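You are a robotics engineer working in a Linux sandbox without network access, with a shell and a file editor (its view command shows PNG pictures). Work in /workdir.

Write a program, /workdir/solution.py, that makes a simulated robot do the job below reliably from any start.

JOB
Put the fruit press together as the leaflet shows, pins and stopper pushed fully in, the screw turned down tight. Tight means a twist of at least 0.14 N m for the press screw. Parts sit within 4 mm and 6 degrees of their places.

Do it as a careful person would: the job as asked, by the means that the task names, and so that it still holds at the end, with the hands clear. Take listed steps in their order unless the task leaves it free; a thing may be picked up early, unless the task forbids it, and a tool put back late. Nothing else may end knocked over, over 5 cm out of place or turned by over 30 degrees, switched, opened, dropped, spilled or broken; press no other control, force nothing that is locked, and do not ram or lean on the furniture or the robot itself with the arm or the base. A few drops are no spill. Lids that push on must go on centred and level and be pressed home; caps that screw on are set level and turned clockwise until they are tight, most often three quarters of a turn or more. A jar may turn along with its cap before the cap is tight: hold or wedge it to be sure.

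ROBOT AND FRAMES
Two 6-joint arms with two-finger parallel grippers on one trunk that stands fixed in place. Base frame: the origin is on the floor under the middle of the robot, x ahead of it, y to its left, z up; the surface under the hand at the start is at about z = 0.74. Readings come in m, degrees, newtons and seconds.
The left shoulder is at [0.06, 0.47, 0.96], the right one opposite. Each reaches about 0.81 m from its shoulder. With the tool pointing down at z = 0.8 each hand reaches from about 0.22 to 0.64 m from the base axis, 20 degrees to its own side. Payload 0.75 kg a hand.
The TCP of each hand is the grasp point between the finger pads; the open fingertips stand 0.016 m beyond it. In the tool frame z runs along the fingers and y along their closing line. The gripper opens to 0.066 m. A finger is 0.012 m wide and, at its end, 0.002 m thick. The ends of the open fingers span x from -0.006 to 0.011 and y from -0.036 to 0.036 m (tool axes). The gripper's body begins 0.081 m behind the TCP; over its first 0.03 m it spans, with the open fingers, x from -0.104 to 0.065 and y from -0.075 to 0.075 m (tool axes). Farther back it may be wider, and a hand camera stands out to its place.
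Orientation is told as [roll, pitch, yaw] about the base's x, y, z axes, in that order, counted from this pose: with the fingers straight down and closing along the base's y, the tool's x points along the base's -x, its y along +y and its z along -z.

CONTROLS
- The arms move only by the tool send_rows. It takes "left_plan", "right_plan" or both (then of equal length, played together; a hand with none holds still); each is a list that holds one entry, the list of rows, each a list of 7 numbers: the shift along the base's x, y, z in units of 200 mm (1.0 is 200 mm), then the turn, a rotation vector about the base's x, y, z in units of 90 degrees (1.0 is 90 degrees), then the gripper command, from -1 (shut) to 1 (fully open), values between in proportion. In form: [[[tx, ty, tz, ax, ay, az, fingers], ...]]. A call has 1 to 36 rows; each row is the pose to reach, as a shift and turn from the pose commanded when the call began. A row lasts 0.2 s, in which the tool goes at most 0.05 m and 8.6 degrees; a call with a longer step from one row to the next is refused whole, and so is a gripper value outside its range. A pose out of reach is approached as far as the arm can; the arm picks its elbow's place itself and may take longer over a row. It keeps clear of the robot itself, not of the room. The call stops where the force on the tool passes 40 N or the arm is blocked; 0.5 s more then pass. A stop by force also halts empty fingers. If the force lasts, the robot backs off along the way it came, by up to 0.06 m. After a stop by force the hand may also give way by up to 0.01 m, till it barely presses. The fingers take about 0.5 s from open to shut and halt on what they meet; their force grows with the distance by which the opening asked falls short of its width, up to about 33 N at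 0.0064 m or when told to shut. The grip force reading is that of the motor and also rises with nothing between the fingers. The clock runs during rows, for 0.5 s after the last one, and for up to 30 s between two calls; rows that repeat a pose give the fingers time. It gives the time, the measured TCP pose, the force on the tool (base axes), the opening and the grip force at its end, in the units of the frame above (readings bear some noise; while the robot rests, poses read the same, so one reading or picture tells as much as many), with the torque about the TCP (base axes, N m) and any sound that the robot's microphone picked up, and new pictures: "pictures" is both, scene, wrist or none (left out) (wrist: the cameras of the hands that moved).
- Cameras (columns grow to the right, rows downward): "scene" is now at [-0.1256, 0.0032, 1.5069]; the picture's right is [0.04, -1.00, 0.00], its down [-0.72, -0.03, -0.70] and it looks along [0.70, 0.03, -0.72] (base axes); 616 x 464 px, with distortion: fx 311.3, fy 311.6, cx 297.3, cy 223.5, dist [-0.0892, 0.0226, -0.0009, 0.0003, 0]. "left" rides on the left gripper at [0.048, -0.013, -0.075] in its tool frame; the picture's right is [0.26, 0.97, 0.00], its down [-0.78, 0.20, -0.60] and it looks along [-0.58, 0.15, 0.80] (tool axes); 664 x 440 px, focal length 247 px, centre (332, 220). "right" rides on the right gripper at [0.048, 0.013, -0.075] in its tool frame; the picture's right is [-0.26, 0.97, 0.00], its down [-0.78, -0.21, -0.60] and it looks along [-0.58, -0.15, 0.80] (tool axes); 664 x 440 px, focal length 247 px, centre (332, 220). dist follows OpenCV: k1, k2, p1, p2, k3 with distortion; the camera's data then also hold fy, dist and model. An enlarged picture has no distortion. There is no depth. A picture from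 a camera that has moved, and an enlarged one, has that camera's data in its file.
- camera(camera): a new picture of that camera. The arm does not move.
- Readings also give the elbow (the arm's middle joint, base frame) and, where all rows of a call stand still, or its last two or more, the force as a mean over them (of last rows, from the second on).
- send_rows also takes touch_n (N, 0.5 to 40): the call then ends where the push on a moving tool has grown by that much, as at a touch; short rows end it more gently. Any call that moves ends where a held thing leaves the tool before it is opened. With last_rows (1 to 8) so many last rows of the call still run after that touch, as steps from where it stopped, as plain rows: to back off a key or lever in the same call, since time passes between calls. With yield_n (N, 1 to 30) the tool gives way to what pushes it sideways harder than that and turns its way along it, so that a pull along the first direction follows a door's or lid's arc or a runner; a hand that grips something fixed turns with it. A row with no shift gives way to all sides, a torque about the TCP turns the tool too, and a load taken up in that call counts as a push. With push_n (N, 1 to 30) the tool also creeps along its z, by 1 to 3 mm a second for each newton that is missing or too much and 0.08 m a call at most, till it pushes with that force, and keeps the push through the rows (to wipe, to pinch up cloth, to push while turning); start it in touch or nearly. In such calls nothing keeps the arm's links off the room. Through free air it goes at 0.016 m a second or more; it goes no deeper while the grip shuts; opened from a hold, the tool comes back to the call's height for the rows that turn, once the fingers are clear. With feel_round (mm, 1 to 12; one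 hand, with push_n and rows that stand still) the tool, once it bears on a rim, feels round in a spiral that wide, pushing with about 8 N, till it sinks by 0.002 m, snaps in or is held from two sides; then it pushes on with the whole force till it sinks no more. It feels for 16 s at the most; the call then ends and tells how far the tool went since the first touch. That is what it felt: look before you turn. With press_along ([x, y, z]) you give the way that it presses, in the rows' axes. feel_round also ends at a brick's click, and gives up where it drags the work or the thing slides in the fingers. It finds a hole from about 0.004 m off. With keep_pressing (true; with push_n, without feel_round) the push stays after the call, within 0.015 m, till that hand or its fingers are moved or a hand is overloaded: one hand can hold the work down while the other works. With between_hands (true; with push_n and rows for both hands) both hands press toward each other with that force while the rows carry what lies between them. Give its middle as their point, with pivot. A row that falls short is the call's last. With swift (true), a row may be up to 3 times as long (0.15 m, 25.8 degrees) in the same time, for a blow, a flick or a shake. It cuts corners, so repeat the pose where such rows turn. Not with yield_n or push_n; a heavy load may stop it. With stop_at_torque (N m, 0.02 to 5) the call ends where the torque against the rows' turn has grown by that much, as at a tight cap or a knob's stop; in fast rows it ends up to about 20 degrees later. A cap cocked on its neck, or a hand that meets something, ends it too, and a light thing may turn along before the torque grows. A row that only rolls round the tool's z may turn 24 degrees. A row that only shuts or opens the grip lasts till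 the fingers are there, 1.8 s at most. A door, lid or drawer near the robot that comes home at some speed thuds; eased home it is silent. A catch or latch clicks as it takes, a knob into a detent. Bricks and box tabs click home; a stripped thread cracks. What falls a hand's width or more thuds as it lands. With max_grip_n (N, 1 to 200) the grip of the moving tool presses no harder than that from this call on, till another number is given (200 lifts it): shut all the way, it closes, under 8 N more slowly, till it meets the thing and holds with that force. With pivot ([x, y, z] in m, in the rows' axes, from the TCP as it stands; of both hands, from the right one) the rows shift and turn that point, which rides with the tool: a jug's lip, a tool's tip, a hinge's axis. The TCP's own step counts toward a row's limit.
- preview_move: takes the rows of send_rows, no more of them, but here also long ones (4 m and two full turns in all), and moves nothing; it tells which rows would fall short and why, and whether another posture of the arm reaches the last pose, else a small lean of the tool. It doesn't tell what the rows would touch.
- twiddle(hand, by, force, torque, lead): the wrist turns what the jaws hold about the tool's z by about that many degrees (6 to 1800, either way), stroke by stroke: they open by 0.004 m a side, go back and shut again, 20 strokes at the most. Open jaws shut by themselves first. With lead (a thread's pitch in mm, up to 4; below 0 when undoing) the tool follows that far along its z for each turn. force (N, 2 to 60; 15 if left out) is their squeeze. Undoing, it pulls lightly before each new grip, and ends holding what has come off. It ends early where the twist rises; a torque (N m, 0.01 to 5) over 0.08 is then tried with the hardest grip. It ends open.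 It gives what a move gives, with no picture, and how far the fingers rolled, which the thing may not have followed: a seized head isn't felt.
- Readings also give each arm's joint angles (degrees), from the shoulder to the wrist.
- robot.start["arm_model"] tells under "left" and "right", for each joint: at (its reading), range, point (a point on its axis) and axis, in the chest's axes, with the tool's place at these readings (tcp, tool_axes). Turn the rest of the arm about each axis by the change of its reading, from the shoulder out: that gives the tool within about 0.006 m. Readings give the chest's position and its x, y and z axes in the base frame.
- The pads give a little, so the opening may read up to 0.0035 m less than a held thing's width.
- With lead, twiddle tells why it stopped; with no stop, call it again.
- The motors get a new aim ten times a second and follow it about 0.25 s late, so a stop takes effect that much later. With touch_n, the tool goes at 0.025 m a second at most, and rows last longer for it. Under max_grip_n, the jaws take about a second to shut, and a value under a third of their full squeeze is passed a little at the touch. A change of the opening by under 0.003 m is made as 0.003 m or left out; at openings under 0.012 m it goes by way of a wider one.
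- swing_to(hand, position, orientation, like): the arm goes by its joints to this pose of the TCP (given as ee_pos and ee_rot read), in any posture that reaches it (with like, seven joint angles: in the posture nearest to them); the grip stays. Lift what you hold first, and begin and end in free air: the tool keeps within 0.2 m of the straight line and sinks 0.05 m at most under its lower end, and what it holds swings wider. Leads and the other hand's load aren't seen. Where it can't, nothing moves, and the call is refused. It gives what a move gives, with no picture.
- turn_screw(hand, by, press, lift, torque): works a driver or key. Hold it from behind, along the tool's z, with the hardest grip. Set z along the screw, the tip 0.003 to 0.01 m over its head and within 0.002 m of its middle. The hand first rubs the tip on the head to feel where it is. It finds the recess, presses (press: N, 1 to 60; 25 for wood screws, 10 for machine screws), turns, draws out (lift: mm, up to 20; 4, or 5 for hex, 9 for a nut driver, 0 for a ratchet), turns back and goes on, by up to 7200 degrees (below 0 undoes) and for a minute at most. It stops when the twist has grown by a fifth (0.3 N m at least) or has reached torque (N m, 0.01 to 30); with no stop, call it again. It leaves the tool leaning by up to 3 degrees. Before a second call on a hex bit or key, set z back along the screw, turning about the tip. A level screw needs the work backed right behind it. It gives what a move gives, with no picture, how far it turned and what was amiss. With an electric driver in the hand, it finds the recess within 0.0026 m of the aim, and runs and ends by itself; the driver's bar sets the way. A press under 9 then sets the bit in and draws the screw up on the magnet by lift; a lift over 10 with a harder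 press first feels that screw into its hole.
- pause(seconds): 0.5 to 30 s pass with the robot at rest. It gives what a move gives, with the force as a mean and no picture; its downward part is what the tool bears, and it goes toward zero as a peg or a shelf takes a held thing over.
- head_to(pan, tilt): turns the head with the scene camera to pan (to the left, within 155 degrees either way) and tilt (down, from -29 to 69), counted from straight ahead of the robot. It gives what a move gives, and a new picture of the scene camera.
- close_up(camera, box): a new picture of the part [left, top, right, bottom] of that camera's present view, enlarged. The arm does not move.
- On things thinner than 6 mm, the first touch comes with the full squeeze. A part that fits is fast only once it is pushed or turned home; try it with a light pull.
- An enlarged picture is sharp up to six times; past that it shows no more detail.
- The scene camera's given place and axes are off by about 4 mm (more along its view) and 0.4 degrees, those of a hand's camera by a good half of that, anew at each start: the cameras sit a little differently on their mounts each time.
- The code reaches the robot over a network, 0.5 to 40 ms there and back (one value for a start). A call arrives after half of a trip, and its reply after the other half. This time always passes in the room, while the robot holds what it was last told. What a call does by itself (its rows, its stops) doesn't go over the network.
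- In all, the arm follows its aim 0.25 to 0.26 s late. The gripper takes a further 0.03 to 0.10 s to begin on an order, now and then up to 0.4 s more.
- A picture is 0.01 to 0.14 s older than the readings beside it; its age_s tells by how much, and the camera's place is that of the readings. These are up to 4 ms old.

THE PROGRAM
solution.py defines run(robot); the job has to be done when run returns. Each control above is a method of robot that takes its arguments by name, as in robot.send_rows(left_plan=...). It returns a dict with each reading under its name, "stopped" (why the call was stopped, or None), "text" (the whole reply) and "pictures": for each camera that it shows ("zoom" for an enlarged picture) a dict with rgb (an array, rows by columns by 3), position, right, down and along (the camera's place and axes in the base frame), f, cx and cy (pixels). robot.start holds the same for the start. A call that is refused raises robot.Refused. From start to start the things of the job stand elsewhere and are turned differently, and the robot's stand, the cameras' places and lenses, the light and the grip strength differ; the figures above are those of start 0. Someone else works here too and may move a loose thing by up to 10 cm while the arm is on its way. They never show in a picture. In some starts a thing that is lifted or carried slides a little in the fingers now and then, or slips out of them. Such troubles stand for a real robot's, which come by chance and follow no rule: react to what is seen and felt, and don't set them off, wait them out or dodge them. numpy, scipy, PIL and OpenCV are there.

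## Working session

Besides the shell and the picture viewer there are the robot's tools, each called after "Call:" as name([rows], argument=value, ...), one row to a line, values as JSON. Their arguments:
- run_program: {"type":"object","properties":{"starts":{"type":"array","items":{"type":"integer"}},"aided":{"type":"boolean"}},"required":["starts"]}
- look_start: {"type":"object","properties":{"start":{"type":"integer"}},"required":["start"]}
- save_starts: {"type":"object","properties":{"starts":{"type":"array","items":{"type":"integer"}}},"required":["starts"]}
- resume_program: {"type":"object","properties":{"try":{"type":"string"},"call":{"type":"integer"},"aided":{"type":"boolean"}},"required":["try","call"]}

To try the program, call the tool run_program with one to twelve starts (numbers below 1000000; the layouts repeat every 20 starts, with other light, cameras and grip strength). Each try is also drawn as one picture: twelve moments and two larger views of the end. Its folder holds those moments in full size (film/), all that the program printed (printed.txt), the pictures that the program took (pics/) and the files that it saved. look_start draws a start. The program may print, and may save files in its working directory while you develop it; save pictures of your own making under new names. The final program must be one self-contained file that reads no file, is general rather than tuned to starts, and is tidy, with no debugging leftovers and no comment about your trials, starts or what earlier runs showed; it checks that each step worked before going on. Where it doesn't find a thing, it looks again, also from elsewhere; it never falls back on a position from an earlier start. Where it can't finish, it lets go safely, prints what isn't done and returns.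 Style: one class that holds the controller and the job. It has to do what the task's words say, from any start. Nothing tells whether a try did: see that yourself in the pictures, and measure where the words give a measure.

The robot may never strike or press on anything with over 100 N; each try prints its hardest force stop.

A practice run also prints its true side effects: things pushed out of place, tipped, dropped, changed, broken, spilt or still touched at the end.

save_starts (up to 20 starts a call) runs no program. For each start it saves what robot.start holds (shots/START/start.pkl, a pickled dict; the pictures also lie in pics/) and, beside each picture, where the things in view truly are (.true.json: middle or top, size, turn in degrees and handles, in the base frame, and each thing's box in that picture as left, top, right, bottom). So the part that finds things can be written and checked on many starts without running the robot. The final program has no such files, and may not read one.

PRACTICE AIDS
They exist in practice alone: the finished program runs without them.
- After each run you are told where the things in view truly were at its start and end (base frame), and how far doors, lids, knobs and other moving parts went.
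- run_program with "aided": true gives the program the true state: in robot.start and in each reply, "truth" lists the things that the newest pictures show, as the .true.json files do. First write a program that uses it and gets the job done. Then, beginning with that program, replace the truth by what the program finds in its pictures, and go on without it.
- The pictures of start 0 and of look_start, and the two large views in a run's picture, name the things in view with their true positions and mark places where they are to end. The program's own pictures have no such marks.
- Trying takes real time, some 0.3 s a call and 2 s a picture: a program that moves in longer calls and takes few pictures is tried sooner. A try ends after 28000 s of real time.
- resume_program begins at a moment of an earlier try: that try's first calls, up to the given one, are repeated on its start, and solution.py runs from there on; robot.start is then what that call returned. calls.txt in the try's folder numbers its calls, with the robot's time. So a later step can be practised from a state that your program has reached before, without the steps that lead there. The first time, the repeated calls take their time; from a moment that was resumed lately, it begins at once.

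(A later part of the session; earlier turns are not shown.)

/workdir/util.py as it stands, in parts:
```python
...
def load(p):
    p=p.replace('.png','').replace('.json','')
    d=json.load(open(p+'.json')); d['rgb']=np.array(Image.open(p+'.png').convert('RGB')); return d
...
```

Call:
resume_program(try="008_start0", call=41)

```text
start 0: the program ran to its end; ended at 193 s after 88 calls; force stops 0; side effects: none; picture: runs/011_start0/film.png
truly, at the start (base frame, m): basket stave middle [0.6, 0.441, 0.801], turned -90.0 degrees; basket stave middle [0.6, 0.377, 0.801], turned -90.0 degrees; basket stave middle [0.6, 0.313, 0.801], turned -90.0 degrees; basket stave middle [0.6, 0.249, 0.801], turned -90.0 degrees; basket stave middle [0.66, 0.441, 0.801], turned -90.0 degrees; basket stave middle [0.66, 0.377, 0.801], turned -90.0 degrees; basket stave middle [0.66, 0.313, 0.801], turned -90.0 degrees; basket stave middle [0.66, 0.249, 0.801], turned -90.0 degrees; wide black hoop middle [0.382, 0.277, 0.753], turned -82.0 degrees; narrow bright hoop middle [0.384, 0.468, 0.748], turned -107.0 degrees; press plunger middle [0.36, -0.065, 0.807], turned -67.0 degrees; thrust cap middle [0.468, -0.287, 0.75], turned -117.0 degrees; press yoke middle [0.565, -0.385, 0.856], turned 0.0 degrees; yoke pin middle [0.601, -0.213, 0.761], turned -90.0 degrees; yoke pin middle [0.601, -0.255, 0.761], turned -90.0 degrees; spout stopper middle [0.601, -0.297, 0.761], turned -90.0 degrees
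truly, at the end (base frame, m): basket stave middle [0.6, 0.441, 0.801], turned -90.0 degrees; basket stave middle [0.6, 0.377, 0.801], turned -90.0 degrees; basket stave middle [0.6, 0.313, 0.801], turned -90.0 degrees; basket stave middle [0.6, 0.249, 0.801], turned -90.0 degrees; basket stave middle [0.66, 0.441, 0.801], turned -90.0 degrees; basket stave middle [0.66, 0.377, 0.801], turned -90.0 degrees; basket stave middle [0.66, 0.313, 0.801], turned -90.0 degrees; basket stave middle [0.66, 0.249, 0.801], turned -90.0 degrees; wide black hoop middle [0.382, 0.277, 0.753], turned -82.0 degrees; narrow bright hoop middle [0.384, 0.468, 0.748], turned -107.0 degrees; press plunger middle [0.36, -0.065, 0.807], turned -67.0 degrees; thrust cap middle [0.468, -0.287, 0.75], turned -117.0 degrees; press yoke middle [0.565, -0.385, 0.856], turned 0.0 degrees; yoke pin middle [0.601, -0.213, 0.761], turned -90.0 degrees; yoke pin middle [0.601, -0.255, 0.761], turned -90.0 degrees; spout stopper middle [0.601, -0.297, 0.761], turned -90.0 degrees
```

```bash
cd /workdir; python -c "
from dv import *
out=pickle.load(open(sorted(glob.glob('runs/*/prec.pkl'))[-1],'rb'))
for t,d in out: print(t); print(d[:,[0,2,4]].T)"
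```

```text
pre
[[-0.04]
 [ 0.21]
 [-0.42]]
tiny
[[-0.02 -0.03 -0.03 -0.03 -0.09 -0.11 -0.13 -0.14 -0.16 -0.18 -0.1  -0.12 -0.13 -0.14]
 [ 0.21  0.2   0.17  0.07  0.05  0.01 -0.01 -0.02 -0.04 -0.06 -0.1  -0.11 -0.12 -0.14]
 [-0.42 -0.42 -0.3  -0.07 -0.11 -0.09 -0.09 -0.08 -0.08 -0.08 -0.08 -0.07 -0.16 -0.1 ]]
small
[[-0.22 -0.31 -0.25 -0.3  -0.37 -0.36 -0.34 -0.25 -0.31 -0.39 -0.44 -0.29 -0.35 -0.27]
 [-0.24 -0.35 -0.17  0.01 -0.07  0.08  0.01  0.22  0.15  0.08  0.05  0.3   0.23  0.33]
 [-0.06 -0.   -0.08 -0.33 -0.21 -0.26 -0.21 -0.37 -0.37 -0.31 -0.33 -0.38 -0.4  -0.44]]
mid
[[-0.27 -0.35 -0.3  -0.33 -0.26 -0.3  -0.35 -0.37 -0.3  -0.31 -0.35 -0.34]
 [-0.16 -0.56 -0.48 -0.4  -0.37 -0.31 -0.31 -0.09 -0.28 -0.42 -0.27 -0.35]
 [-0.03  0.27  0.19  0.12  0.04 -0.03  0.02  0.02  0.03  0.05  0.02 -0.11]]
mid back
[[ 0.06 -0.13  0.08 -0.08  0.13  0.02  0.04  0.01  0.08  0.07  0.02 -0.1 ]
 [ 0.05  0.43  0.34  0.41  0.59  0.17  0.42  0.31  0.31  0.33  0.15  0.13]
 [-0.11 -0.11  0.06  0.06  0.07  0.05 -0.01  0.04 -0.05  0.01 -0.03  0.1 ]]
mid back 8 rows
[[-0.14  0.01  0.02 -0.02 -0.06  0.02  0.02  0.02  0.01 -0.03 -0.03 -0.07]
 [ 0.13 -0.26 -0.08 -0.08  0.1   0.17 -0.29 -0.09 -0.24 -0.38  0.24 -0.46]
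 [ 0.12  0.24  0.12 -0.18 -0.04  0.01  0.47  0.43  0.45  0.43 -0.34  0.6 ]]
hold 8
[[-0.27 -0.14 -0.15 -0.26 -0.25 -0.33 -0.34 -0.18 -0.33 -0.26 -0.3  -0.35]
 [-0.3   0.1  -0.17 -0.34 -0.47 -0.32 -0.37 -0.59 -0.22 -0.03 -0.27 -0.43]
 [ 0.04 -0.22 -0.25 -0.02 -0.06 -0.08 -0.12  0.13  0.04 -0.13  0.03  0.04]]
big
[[-0.13  0.04 -0.03  0.05]
 [ 0.17  0.12  0.11  0.01]
 [ 0.22  0.26  0.19  0.24]]
big
[[-0.37 -0.22 -0.17 -0.32 -0.11 -0.23]
 [-0.19 -0.27 -0.26  0.03  0.03 -0.78]
 [ 0.08 -0.19 -0.09 -0.28 -0.21  0.19]]
```

```bash
cd /workdir && ls -la . src runs && cat build.sh && wc -l src/*.py harness.py dv.py
```

```text
.:
total 248
drwxr-xr-x  9 agent agent  4096 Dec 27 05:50 .
drwxr-xr-x 22 root  root   4096 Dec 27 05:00 ..
drwxr-xr-x  2 agent agent  4096 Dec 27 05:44 __pycache__
-rw-r--r--  1 agent agent   531 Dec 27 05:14 an1.py
-rw-r--r--  1 agent agent  1205 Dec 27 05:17 an2.py
-rw-r--r--  1 agent agent   725 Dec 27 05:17 an3.py
-rw-r--r--  1 agent agent  1075 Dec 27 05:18 an4.py
-rw-r--r--  1 agent agent    24 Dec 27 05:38 build.sh
-rw-r--r--  1 agent agent  1545 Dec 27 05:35 c1.py
-rw-r--r--  1 agent agent   579 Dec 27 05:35 c2.py
-rw-r--r--  1 agent agent  1841 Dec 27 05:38 dv.py
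-rw-r--r--  1 agent agent  1399 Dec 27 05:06 ex1.py
-rw-r--r--  1 agent agent  2595 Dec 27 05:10 ex2.py
-rw-r--r--  1 agent agent  1393 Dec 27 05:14 ex3.py
-rw-r--r--  1 agent agent  2008 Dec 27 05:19 ex4.py
-rw-r--r--  1 agent agent  4630 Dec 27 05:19 ex_core.py
-rw-r--r--  1 agent agent  1007 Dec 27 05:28 f1.py
-rw-r--r--  1 agent agent  1076 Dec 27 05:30 f2.py
-rw-r--r--  1 agent agent  1537 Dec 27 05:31 f3.py
-rw-r--r--  1 agent agent  2880 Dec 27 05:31 f4.py
-rw-r--r--  1 agent agent  3479 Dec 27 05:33 f5.py
-rw-r--r--  1 agent agent   427 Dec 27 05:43 fs.py
-rw-r--r--  1 agent agent   510 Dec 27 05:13 g2.py
-rw-r--r--  1 agent agent  4666 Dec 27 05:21 g3.py
-rw-r--r--  1 agent agent   947 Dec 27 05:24 g4.py
-rw-r--r--  1 agent agent   680 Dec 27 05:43 g5.py
-rw-r--r--  1 agent agent  2004 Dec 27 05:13 g_base.py
-rw-r--r--  1 agent agent  8514 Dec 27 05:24 geo.py
-rw-r--r--  1 agent agent  2424 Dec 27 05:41 harness.py
-rw-r--r--  1 agent agent  1389 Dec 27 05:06 kin.py
-rw-r--r--  1 agent agent   762 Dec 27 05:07 mont.py
drwxr-xr-x  2 agent agent  4096 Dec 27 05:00 pics
-rw-r--r--  1 agent agent 52753 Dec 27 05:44 press.py
drwxr-xr-x 14 agent agent  4096 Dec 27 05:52 runs
drwxr-xr-x 22 agent agent  4096 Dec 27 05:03 shots
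-rw-r--r--  1 agent agent  1272 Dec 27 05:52 solution.py
drwxr-xr-x  2 agent agent  4096 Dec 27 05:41 src
drwxr-xr-x  3 agent agent  4096 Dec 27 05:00 start0
-rw-r--r--  1 agent agent  1141 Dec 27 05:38 t1.py
-rw-r--r--  1 agent agent  1479 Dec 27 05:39 t2.py
-rw-r--r--  1 agent agent   808 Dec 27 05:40 t3.py
-rw-r--r--  1 agent agent   856 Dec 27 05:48 t4.py
-rw-r--r--  1 agent agent   530 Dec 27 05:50 t5.py
drwxr-xr-x  2 agent agent  4096 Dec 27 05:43 tmp
-rw-r--r--  1 agent agent   898 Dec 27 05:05 util.py

runs:
total 56
drwxr-xr-x 14 agent agent 4096 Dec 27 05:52 .
drwxr-xr-x  9 agent agent 4096 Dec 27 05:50 ..
drwxr-xr-x  4 agent agent 4096 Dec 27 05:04 002_start0
drwxr-xr-x  4 agent agent 4096 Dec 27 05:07 003_start0
drwxr-xr-x  4 agent agent 4096 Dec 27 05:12 004_start0
drwxr-xr-x  4 agent agent 4096 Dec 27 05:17 005_start1
drwxr-xr-x  4 agent agent 4096 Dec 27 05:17 005_start2
drwxr-xr-x  4 agent agent 4096 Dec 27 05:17 005_start3
drwxr-xr-x  4 agent agent 4096 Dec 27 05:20 006_start0
drwxr-xr-x  5 agent agent 4096 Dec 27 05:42 007_start0
drwxr-xr-x  5 agent agent 4096 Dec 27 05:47 008_start0
drwxr-xr-x  5 agent agent 4096 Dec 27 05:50 009_start0
drwxr-xr-x  3 agent agent 4096 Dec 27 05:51 010_start0
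drwxr-xr-x  3 agent agent 4096 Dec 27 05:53 011_start0

src:
total 64
drwxr-xr-x 2 agent agent  4096 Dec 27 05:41 .
drwxr-xr-x 9 agent agent  4096 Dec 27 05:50 ..
-rw-r--r-- 1 agent agent 20438 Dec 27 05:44 a_geometry.py
-rw-r--r-- 1 agent agent 13520 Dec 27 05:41 b_vision.py
-rw-r--r-- 1 agent agent  3516 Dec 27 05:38 c_search.py
-rw-r--r-- 1 agent agent 11676 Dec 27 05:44 d_motion.py
-rw-r--r-- 1 agent agent  3603 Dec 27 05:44 e_survey.py
cat src/*.py > press.py
  430 src/a_geometry.py
  236 src/b_vision.py
   55 src/c_search.py
  210 src/d_motion.py
   57 src/e_survey.py
   51 harness.py
   27 dv.py
 1066 total
```

```bash
cd /workdir && cat src/a_geometry.py
```

```text
"""Put the fruit press together with two soft arms.

Every thing is known by its shape. Its place, and the true place of each hand, is found by fitting
the edges of these shapes to the pictures. Poses are 4 x 4 matrices in the base frame, in metres.
"""
from types import SimpleNamespace as Record

import cv2
import numpy as np
from scipy.spatial.transform import Rotation

MM = 0.001
TABLE = 0.74
UP = np.array([0.0, 0.0, 1.0])


# ---------------------------------------------------------------- poses

def turn(axis, degrees):
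    """The rotation matrix about the axis 'x', 'y' or 'z'."""
    c, s = np.cos(np.radians(degrees)), np.sin(np.radians(degrees))
    return np.array({'x': [[1, 0, 0], [0, c, -s], [0, s, c]],
                     'y': [[c, 0, s], [0, 1, 0], [-s, 0, c]],
                     'z': [[c, -s, 0], [s, c, 0], [0, 0, 1]]}[axis])


def pose_of(position, axes):
    pose = np.eye(4)
    pose[:3, :3], pose[:3, 3] = axes, position
    return pose


def at(x=0, y=0, z=0, yaw=0, pitch=0, roll=0):
    """A pose given in millimetres and degrees."""
    return pose_of(np.array([x, y, z]) * MM, turn('z', yaw) @ turn('y', pitch) @ turn('x', roll))


def inverse(pose):
    return pose_of(-pose[:3, 3] @ pose[:3, :3], pose[:3, :3].T)


def carry(pose, points):
    """Points of a body in the frame in which its pose (or each of a stack of poses) is given."""
    return points @ np.swapaxes(pose[..., :3, :3], -1, -2) + pose[..., None, :3, 3]


def shifted(pose, shift):
    return pose_of(pose[:3, 3] + shift, pose[:3, :3])


def twisted(pose, twist):
    """The pose shifted by twist[:3] and turned about its own origin by twist[3:], in base axes."""
    return pose_of(pose[:3, 3] + twist[:3], Rotation.from_rotvec(twist[3:]).as_matrix() @ pose[:3, :3])


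def twist_between(start, end):
    rotation = Rotation.from_matrix(end[:3, :3] @ start[:3, :3].T).as_rotvec()
    return np.r_[end[:3, 3] - start[:3, 3], rotation]


def gap(start, end):
    """How far two poses are apart, in millimetres and degrees."""
    twist = twist_between(start, end)
    return np.linalg.norm(twist[:3]) / MM, np.degrees(np.linalg.norm(twist[3:]))


def spread(shift, angle, axes=np.eye(3)):
    """The twists by which a pose is uncertain, as columns; given in millimetres and degrees."""
    sizes = np.r_[np.broadcast_to(shift, 3) * MM, np.radians(np.broadcast_to(angle, 3))]
    return (np.kron(np.eye(2), axes) * sizes)[:, sizes > 0]


def unit(vector):
    return np.asarray(vector) / np.linalg.norm(vector)


def bearing(vector):
    return np.degrees(np.arctan2(vector[1], vector[0]))


def wrapped(degrees, period=360):
    return (degrees + period / 2) % period - period / 2


# ---------------------------------------------------------------- arms

SIDE = {'left': 1, 'right': -1}
OTHER = {'left': 'right', 'right': 'left'}
SHOULDER = {hand: np.array([0.06, 0.47 * side, 0.96]) for hand, side in SIDE.items()}
JOINT_SIGNS = {hand: np.array([-side, 1, 1, -side, 1, -side]) for hand, side in SIDE.items()}
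UPPER_ARM, FOREARM, WRIST = np.array([0.0595, 0, 0.3]), 0.3, 0.1997
FINGERS_DOWN = np.diag([-1.0, 1.0, -1.0])
OPEN = 0.066


def tool_axes(heading, tilt, roll=0):
    """The tool, tilted from straight down toward a heading; at a roll of zero its camera is underneath."""
    return turn('z', heading) @ turn('y', -tilt) @ FINGERS_DOWN @ turn('z', roll)


def links(hand, joints):
    """The frames of the six links and of the tool, for joint angles in degrees."""
    upper = turn('z', joints[0]) @ turn('y', joints[1])
    fore = upper @ turn('y', joints[2] - 90)
    rolled = fore @ turn('x', joints[3])
    bent = rolled @ turn('y', joints[4])
    tool = bent @ turn('x', joints[5]) @ turn('y', 90)
    elbow = SHOULDER[hand] + upper @ UPPER_ARM
    wrist = elbow + FOREARM * fore[:, 0]
    return Record(tool=pose_of(wrist + WRIST * tool[:, 2], tool), upper=pose_of(SHOULDER[hand], upper),
                  fore=pose_of(elbow, fore), pivots=np.array([SHOULDER[hand]] * 2 + [elbow] + [wrist] * 3),
                  axes=np.array([UP, upper[:, 1], upper[:, 1], fore[:, 0], rolled[:, 1], tool[:, 2]]))


def jacobian(arm):
    """The tool's twist for a turn of one degree in each joint."""
    return np.radians(np.c_[np.cross(arm.axes, arm.tool[:3, 3] - arm.pivots), arm.axes].T)


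def solve_arm(hand, pose, near=None):
    """The joint angles for a pose of the tool, nearest to those given; None if it is out of reach."""
    wrist = pose[:3, 3] - WRIST * pose[:3, 2] - SHOULDER[hand]
    upper, span = np.linalg.norm(UPPER_ARM), np.linalg.norm(wrist)
    if not 0.2 < span < upper + FOREARM - 0.001:
        return None
    crook = np.degrees(np.arctan2(UPPER_ARM[0], UPPER_ARM[2]))
    rise = np.arcsin(wrist[2] / span) + np.arccos((span ** 2 + upper ** 2 - FOREARM ** 2) / (2 * upper * span))
    bend = np.arccos((span ** 2 - upper ** 2 - FOREARM ** 2) / (2 * upper * FOREARM))
    waist, shoulder, elbow = bearing(wrist), 90 - crook - np.degrees(rise), np.degrees(bend) + crook
    rest = (turn('z', waist) @ turn('y', shoulder + elbow - 90)).T @ pose[:3, :3] @ turn('y', -90)
    options = []
    for sign in (1, -1):
        roll = np.degrees(np.arctan2(sign * rest[1, 0], -sign * rest[2, 0]))
        pitch = sign * np.degrees(np.arccos(np.clip(rest[0, 0], -1, 1)))
        spin = np.degrees(np.arctan2(sign * rest[0, 1], sign * rest[0, 2]))
        if abs(roll) < 170 and -100 < pitch < 122 and abs(spin) < 172:
            options.append(np.array([waist, shoulder, elbow, roll, pitch, spin]))
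    if near is None:
        return min(options, key=lambda joints: abs(joints[3]), default=None)
    return min(options, key=lambda joints: abs(joints - near).sum(), default=None)


def joint_play(arm):
    """By how many degrees each joint sags under the arm's weight, and by how many friction holds it back."""
    tool = arm.tool[:3, :3] * 0.1
    levers = np.array([arm.pivots[2] - arm.pivots[1], arm.pivots[3] - arm.pivots[2], tool[:, 2], tool[:, 0]])
    softness = np.array([[0, 0, 0, 0], [3.57, 2.41, 1.9, -0.6], [0, 1.1, 1.2, -0.4],
                         [0, 0, 4.3, -1.2], [0, 0, 1.9, -1.3], [0, 0, 0, -1.3]])
    sag = (arm.axes * (softness @ np.cross(levers, -UP))).sum(axis=1)
    return sag, np.array([0.16, 0.53 + 0.5 * abs(sag[1]), 0.43, 0.18, 0.24, 0.16])


# ---------------------------------------------------------------- shapes, in millimetres

def lines(corners, closed=False):
    """Straight edges from corner to corner."""
    corners = np.array(corners, float) * MM
    features = []
    for a, b in zip(corners, np.roll(corners, -1, axis=0)[:None if closed else -1]):
        count = int(np.clip(np.linalg.norm(b - a) / 0.005, 3, 16))
        share = 0.05 + 0.9 * (np.arange(count)[:, None] + 0.5) / count
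        features.append(('edge', np.eye(4), (a + share * (b - a), np.tile((b - a) / count, (count, 1)))))
    return features


def ring(radius, z, half_angle=180):
    """A round edge about the z axis, or the part of it that lies about the x axis."""
    count = int(np.clip(radius * half_angle / 130, 16 if half_angle == 180 else 7, 80))
    step = np.radians(2 * half_angle / count)
    angle = (np.arange(count) + 0.5 - count / 2) * step
    radial = radius * MM * np.c_[np.cos(angle), np.sin(angle), 0 * angle]
    return [('edge', np.eye(4), (radial + z * MM * UP, step * np.cross(UP, radial)))]


def frame(half_x, half_y, z):
    return lines([(-half_x, -half_y, z), (half_x, -half_y, z), (half_x, half_y, z), (-half_x, half_y, z)], True)


def barrel(radius, low, high):
    """The outline of a round body about the z axis."""
    return [('barrel', np.eye(4), np.array([radius, low, high]) * MM)]


def tube(radius, low, high, bore=-1000):
    """Round matter about the z axis."""
    return [('solid', at(z=(low + high) / 2), np.r_[np.array([radius, radius, (high - low) / 2, bore]) * MM, 1])]


def block(x, y, z):
    """Matter that fills three ranges."""
    ranges = np.array([x, y, z], float)
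    return [('solid', at(*ranges.mean(axis=1)), np.r_[np.ptp(ranges, axis=1) / 2 * MM, -1, 0])]


def box(half_x, half_y, low, high):
    posts = [lines([(x, y, low), (x, y, high)])[0] for x in (-half_x, half_x) for y in (-half_y, half_y)]
    return block((-half_x, half_x), (-half_y, half_y), (low, high)) + frame(half_x, half_y, high) + posts


def rod(radius, low, high):
    return tube(radius, low, high) + barrel(radius, low, high)


def placed(pose, features):
    return [(kind, pose @ own, data) for kind, own, data in features]


def shape(colour, features):
    """Gather features into arrays: edges, outlines, solids, points on the solids and points within them."""
    edges = [(carry(pose, data[0]), data[1] @ pose[:3, :3].T) for kind, pose, data in features if kind == 'edge']
    solids = [(pose, data) for kind, pose, data in features if kind == 'solid']
    skin, core = [], []
    for pose, (x, y, z, bore, is_round) in solids:
        ticks = [np.linspace(-half, half, int(half / 0.007) + 2) for half in (x, y, z)]
        if is_round:
            angle = np.linspace(0, 2 * np.pi, int(x / 0.002) + 6, endpoint=False)
            skin.append(carry(pose, np.array([(x * np.cos(a), x * np.sin(a), h) for a in angle for h in ticks[2]])))
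        else:
            grid = np.stack(np.meshgrid(*ticks), axis=-1).reshape(-1, 3)
            skin.append(carry(pose, grid[(abs(abs(grid) - (x, y, z)) < 1e-9).sum(axis=1) >= 2]))
        reach = (x + bore) / 2 / x if bore > 0 else 0.6
        star = np.array([(1, 0, 0.6), (-1, 0, 0.6), (0, 1, -0.6), (0, -1, -0.6)]) * (reach * x, reach * y, z)
        core.append(carry(pose, star))
    return Record(colour=colour, barrels=[(pose, data) for kind, pose, data in features if kind == 'barrel'],
                  points=np.concatenate([edge[0] for edge in edges] + [np.zeros((0, 3))]),
                  steps=np.concatenate([edge[1] for edge in edges] + [np.zeros((0, 3))]),
                  frames=np.array([pose for pose, _ in solids]), sizes=np.array([size for _, size in solids]),
                  skin=np.concatenate(skin), core=np.concatenate(core))


PLATFORM, SLOT_FLOOR, SOCKET_TOP, SOCKET_FLOOR = 36.1, 20, 74, 46
STAVE_RADIUS, STAVE_SHOULDER, STAVE_TOP = 60.8, 87.8, 115
SPOUT = at(-152.9, 0, 32.2, pitch=90)
PIN_HOLES = [at(-12.5, y, 60.4, pitch=90) for y in (-98, 98)]
POCKETS = [at(x, y, 4) for x in (-30, 30) for y in (96, 32, -32, -96)]
PIN_SEATS = [at(-20.6, y, 21, pitch=90) for y in (42, 0, -42)]


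def base_shape():
    parts = tube(126.7, 0, 44.1, 120.6) + ring(126.7, 44.1) + ring(120.6, 44.1) + tube(121, 0, 22)
    parts += tube(76.9, 22, PLATFORM, 68.5) + tube(53.2, 22, PLATFORM) + ring(76.9, PLATFORM)
    slot = lines([(x, y, PLATFORM) for x, y in ((65.4, -20.15), (53.25, -20.15), (53.25, 20.15), (65.4, 20.15))])
    for k in range(8):
        parts += placed(at(yaw=22.5 + 45 * k), slot + ring(68.5, PLATFORM, 15))
    for y, hole in zip((-98, 98), PIN_HOLES):
        parts += placed(at(y=y), box(12.5, 14.9, 30, SOCKET_TOP) + frame(7.7, 10.8, SOCKET_TOP))
        parts += placed(hole, ring(4.6, 0))
    parts += placed(SPOUT, rod(10.4, 0, 24) + ring(10.4, 0) + ring(7.6, 0))
    foot = lines([(130, -11.6, 5.2), (146.1, -11.6, 5.2), (146.1, 11.6, 5.2), (130, 11.6, 5.2)])
    for k in range(4):
        parts += placed(at(yaw=45 + 90 * k), foot + block((126, 146), (-11.6, 11.6), (0, 5.2)))
    return shape('red', parts)


def stave_shape():
    """A stave stands on its origin; x is the way that its round face looks."""
    parts = []
    for radius, low, high in ((67.6, 0, STAVE_SHOULDER), (62.5, STAVE_SHOULDER, STAVE_TOP)):
        side = np.sqrt(radius ** 2 - 19.4 ** 2)
        outline = [(side, -19.4), (54, -19.4), (54, 19.4), (side, 19.4)]
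        parts += block((54, side), (-19.4, 19.4), (low, high)) + block((side, radius - 0.7), (-10, 10), (low, high))
        for x, y in outline:
            parts += lines([(x, y, low), (x, y, high)])
        parts += ring(radius, high, 16)
        if low == 0:
            parts += lines([(x, y, 0) for x, y in outline]) + ring(radius, 0, 16)
        else:
            parts += lines([(x, y, high) for x, y in outline])
    return shape('warm', placed(at(-STAVE_RADIUS), parts))


def hoop_shape(colour, outer, inner, height):
    rims = ring(outer, height) + ring(inner, height) + ring(outer, 0) + ring(inner, 0)
    return shape(colour, tube(outer, 0, height, inner) + barrel(outer, 0, height) + rims)


def yoke_shape():
    """The yoke stands on its origin, its legs on the x axis."""
    half = placed(at(98), box(9.7, 6.95, 0, 182)[:1] + frame(9.7, 6.95, 0))
    half += block((18, 80), (-6.95, 6.95), (200.6, 222.2))
    half += placed(at(87.5, 0, 201.4, pitch=45), block((-17, 17), (-6.95, 6.95), (-11, 11)))
    for y in (-6.95, 6.95):
        half += lines([(107.7, y, 0), (107.7, y, 202.1), (82.2, y, 222.2), (19, y, 222.2)])
        half += lines([(88.3, y, 0), (88.3, y, 180.7), (72.2, y, 200.6), (19, y, 200.6)])
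    nut = rod(18, 198.7, 224.6) + ring(18, 198.7) + ring(18, 224.6) + ring(10, 224.6)
    return shape('red', half + placed(at(yaw=180), half) + nut)


def screw_shape():
    """The screw stands on its tip, its bar along the y axis."""
    hub = rod(15, 86, 107) + ring(15, 86) + ring(15, 107) + ring(12, 110)
    arm = placed(at(z=98, roll=90), rod(5.9, 15, 50) + tube(8.3, 50, 63) + barrel(8.6, 54.5, 57.5))
    return shape('any', hub + rod(7.6, 0, 86) + arm + placed(at(yaw=180), arm))


def pin_shape(shank):
    """A pin or the stopper: its origin is the end of its head, z the way that it is pushed."""
    head = rod(9, 2, 23) + ring(7, 0) + ring(9, 2) + ring(9, 23)
    return shape('warm', head + rod(shank, 23, 47))


def cradle_shape():
    parts = box(27.2, 64.6, 0, 5.2)
    for y in (42, 0, -42):
        parts += block((-25, 12), (y - 5, y + 5), (5, 12))
    return shape('warm', parts)


def finger_shape(side):
    """A finger in the tool frame of a shut gripper."""
    def edge(*corners):
        return lines([(x, side * y, z) for x, y, z in corners])

    parts = edge((8, -0.1, 15.2), (-0.9, -0.1, 15.3), (-24.1, 6.3, -49.3))
    parts += edge((8.9, 2.8, 14.7), (16.1, 17.5, -20.5))
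    for x, y, z in (((-3, 9), (0, 4), (8, 15.5)), ((-7, 11), (1, 8), (-3, 8)), ((-12, 14), (2, 14), (-17, -3)),
                    ((-18, 18), (3, 22), (-34, -17)), ((-25, 28), (5, 38), (-81, -34))):
        parts += block(x, sorted(side * value for value in y), z)
    return shape('any', parts)


def hand_shape(side):
    parts = block((-28, 28), (-75, 75), (-108, -81)) + block((-28, 28), (-32, 32), (-215, -108))
    parts += block((-104, -58), (-23, 23), (-128, -81)) + block((-58, -28), (-20, 20), (-135, -105))
    parts += block((43, 66), sorted((-3 * side, -27 * side)), (-97, -73))
    return shape('any', parts)


SHAPES = {
    'base': base_shape(),
    'rack': shape('warm', box(47.8, 127.9, 0, 15.6)),
    'leaflet': shape('any', block((125, 300), (-110, 300), (0, 280))),
    'stand': shape('warm', box(121.7, 19.9, 0, 45.8)),
    'block': shape('warm', box(21.8, 21.8, 0, 46.1) + ring(8.5, 46.1)),
    'cradle': cradle_shape(),
    'stave': stave_shape(),
    'wide hoop': hoop_shape('any', 72.3, 69.6, 26),
    'narrow hoop': hoop_shape('any', 67.9, 64.9, 16),
    'plunger': shape('warm', rod(52.1, 1, 14.1) + ring(52.1, 14.1) + ring(50.1, 16.1) + ring(52.1, 1)
                     + rod(15, 14.1, 133) + ring(15, 133) + ring(13, 135)),
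    'cap': shape('warm', rod(19.6, 0, 20) + ring(19.6, 20) + ring(19.6, 0)),
    'yoke': yoke_shape(),
    'screw': screw_shape(),
    'pin': pin_shape(3.85),
    'stopper': pin_shape(5.9),
    'upper arm': shape('any', block((-25, 70), (-30, 30), (0, 330))),
    'forearm': shape('any', block((-20, 320), (-32, 32), (-28, 28))),
}


def distances(points, frames, sizes):
    """The distance of each point from each solid, below zero within it."""
    local = abs(np.einsum('nmi,mij->nmj', points[:, None] - frames[:, :3, 3], frames[:, :3, :3], optimize=True))
    over = local - sizes[:, :3]
    radius, is_round = np.hypot(local[..., 0], local[..., 1]), sizes[:, 4] > 0
    over[..., 0] = np.where(is_round, np.maximum(radius - sizes[:, 0], sizes[:, 3] - radius), over[..., 0])
    over[..., 1] = np.where(is_round, -1, over[..., 1])
    return np.linalg.norm(np.maximum(over, 0), axis=2) + np.minimum(over.max(axis=2), 0)


def hidden(points, eye, frames, sizes):
    """Which points a solid hides from the eye."""
    rays = eye - points
    way = rays / np.linalg.norm(rays, axis=1)[:, None]
    centres = frames[:, :3, 3] - eye
    ray, solid = np.nonzero((centres ** 2).sum(axis=1) - (way @ centres.T) ** 2 < (sizes[:, :3] ** 2).sum(axis=1))
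    start = np.einsum('ni,nij->nj', points[ray] - frames[solid, :3, 3], frames[solid, :3, :3])
    step = np.einsum('ni,nij->nj', rays[ray], frames[solid, :3, :3]) + 1e-12
    size = sizes[solid] - np.array([1, 1, 1, -1, 0]) * 0.3 * MM
    walls = np.array([(-size[:, :3] - start) / step, (size[:, :3] - start) / step])
    enter, leave = np.maximum(walls.min(axis=0).max(axis=1), 0), np.minimum(walls.max(axis=0).min(axis=1), 1)
    pace = (step[:, :2] ** 2).sum(axis=1)
    nearest = -(start[:, :2] * step[:, :2]).sum(axis=1) / pace
    miss = ((start[:, :2] + nearest[:, None] * step[:, :2]) ** 2).sum(axis=1)
    outer, inner = (np.sqrt(np.maximum(np.maximum(radius, 0) ** 2 - miss, 0) / pace) for radius in size[:, [0, 3]].T)
    enter = np.where(size[:, 4] > 0, np.maximum(enter, nearest - outer), enter)
    leave = np.where(size[:, 4] > 0, np.minimum(leave, nearest + outer), leave)
    in_bore = (enter >= nearest - inner) & (leave <= nearest + inner)
    return np.isin(np.arange(len(points)), ray[(leave > enter) & ~in_bore])


# ---------------------------------------------------------------- pictures

def colour_masks(rgb):
    """Where a picture is red, and where it has the colour of wood or brass."""
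    red, green, blue = np.log(cv2.blur(rgb, (3, 3)) + 6.0).transpose(2, 0, 1)
    return {'red': (red - green > 0.62) & (green - blue < 0.45), 'any': np.ones(red.shape, bool),
            'warm': (red - blue > 0.25) & (green - blue > 0.16) & (red - green < 0.3 + (green - blue))}


def edge_distances(rgb, gate):
    """For eight directions, the distance of each pixel from an edge of that direction within the gate."""
    smooth = cv2.GaussianBlur(16 * np.sqrt(rgb.astype(np.float32)), (0, 0), 1.0)
    across, down = (cv2.Sobel(smooth, -1, *order) for order in ((1, 0), (0, 1)))
    best = (across ** 2 + down ** 2).argmax(axis=2)[..., None]
    across, down = (np.take_along_axis(slope, best, 2)[..., 0] for slope in (across, down))
    edges = cv2.Canny((4 * across).astype(np.int16), (4 * down).astype(np.int16), 45, 80, L2gradient=True)
    rows, columns = np.nonzero((edges > 0) & gate)
    direction = np.arctan2(down[rows, columns], across[rows, columns]) * 8 / np.pi
    maps = []
    for k in range(8):
        free = np.ones(edges.shape, np.uint8)
        chosen = abs(wrapped(direction - k, 8)) < 0.9
        free[rows[chosen], columns[chosen]] = 0
        maps.append(np.minimum(cv2.distanceTransform(free, cv2.DIST_L2, 3), 99))
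    return np.array(maps)


def pixels(image, where):
    """The values of an image at the nearest pixels."""
    column, row = (np.clip(where[..., k] + 0.5, 0, image.shape[1 - k] - 1).astype(int) for k in (0, 1))
    return image[row, column]


def nearest_edges(image, gate, where, normals, radius):
    """How far along each normal the likeliest edge lies, and how strong it is."""
    offsets = np.arange(-radius - 1, radius + 1.01, 0.5)
    scan = where[:, None] + offsets[:, None] * normals[:, None]
    profile = 0
    for aside in (-1.5, 0, 1.5):
        line = (scan + aside * normals[:, None, ::-1] * (1, -1)).astype(np.float32)
        profile = profile + cv2.remap(image, line[..., 0], line[..., 1], cv2.INTER_LINEAR) / 3
    slope = np.linalg.norm(profile[:, 2:] - profile[:, :-2], axis=2)
    before, middle, after = slope[:, :-2], slope[:, 1:-1], slope[:, 2:]
    peaks = (middle >= before) & (middle > after) & (middle > 2.5) & pixels(gate, scan[:, 2:-2])
    merit = peaks * np.sqrt(np.minimum(middle, 30)) * np.exp(-1.4 * (offsets[2:-2] / radius) ** 2)
    best = np.arange(len(where)), merit.argmax(axis=1)
    fine = 0.25 * (before - after)[best] / np.minimum((before - 2 * middle + after)[best], -1e-6)
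    return offsets[2:-2][best[1]] + np.clip(fine, -0.3, 0.3), middle[best] * peaks[best]
```

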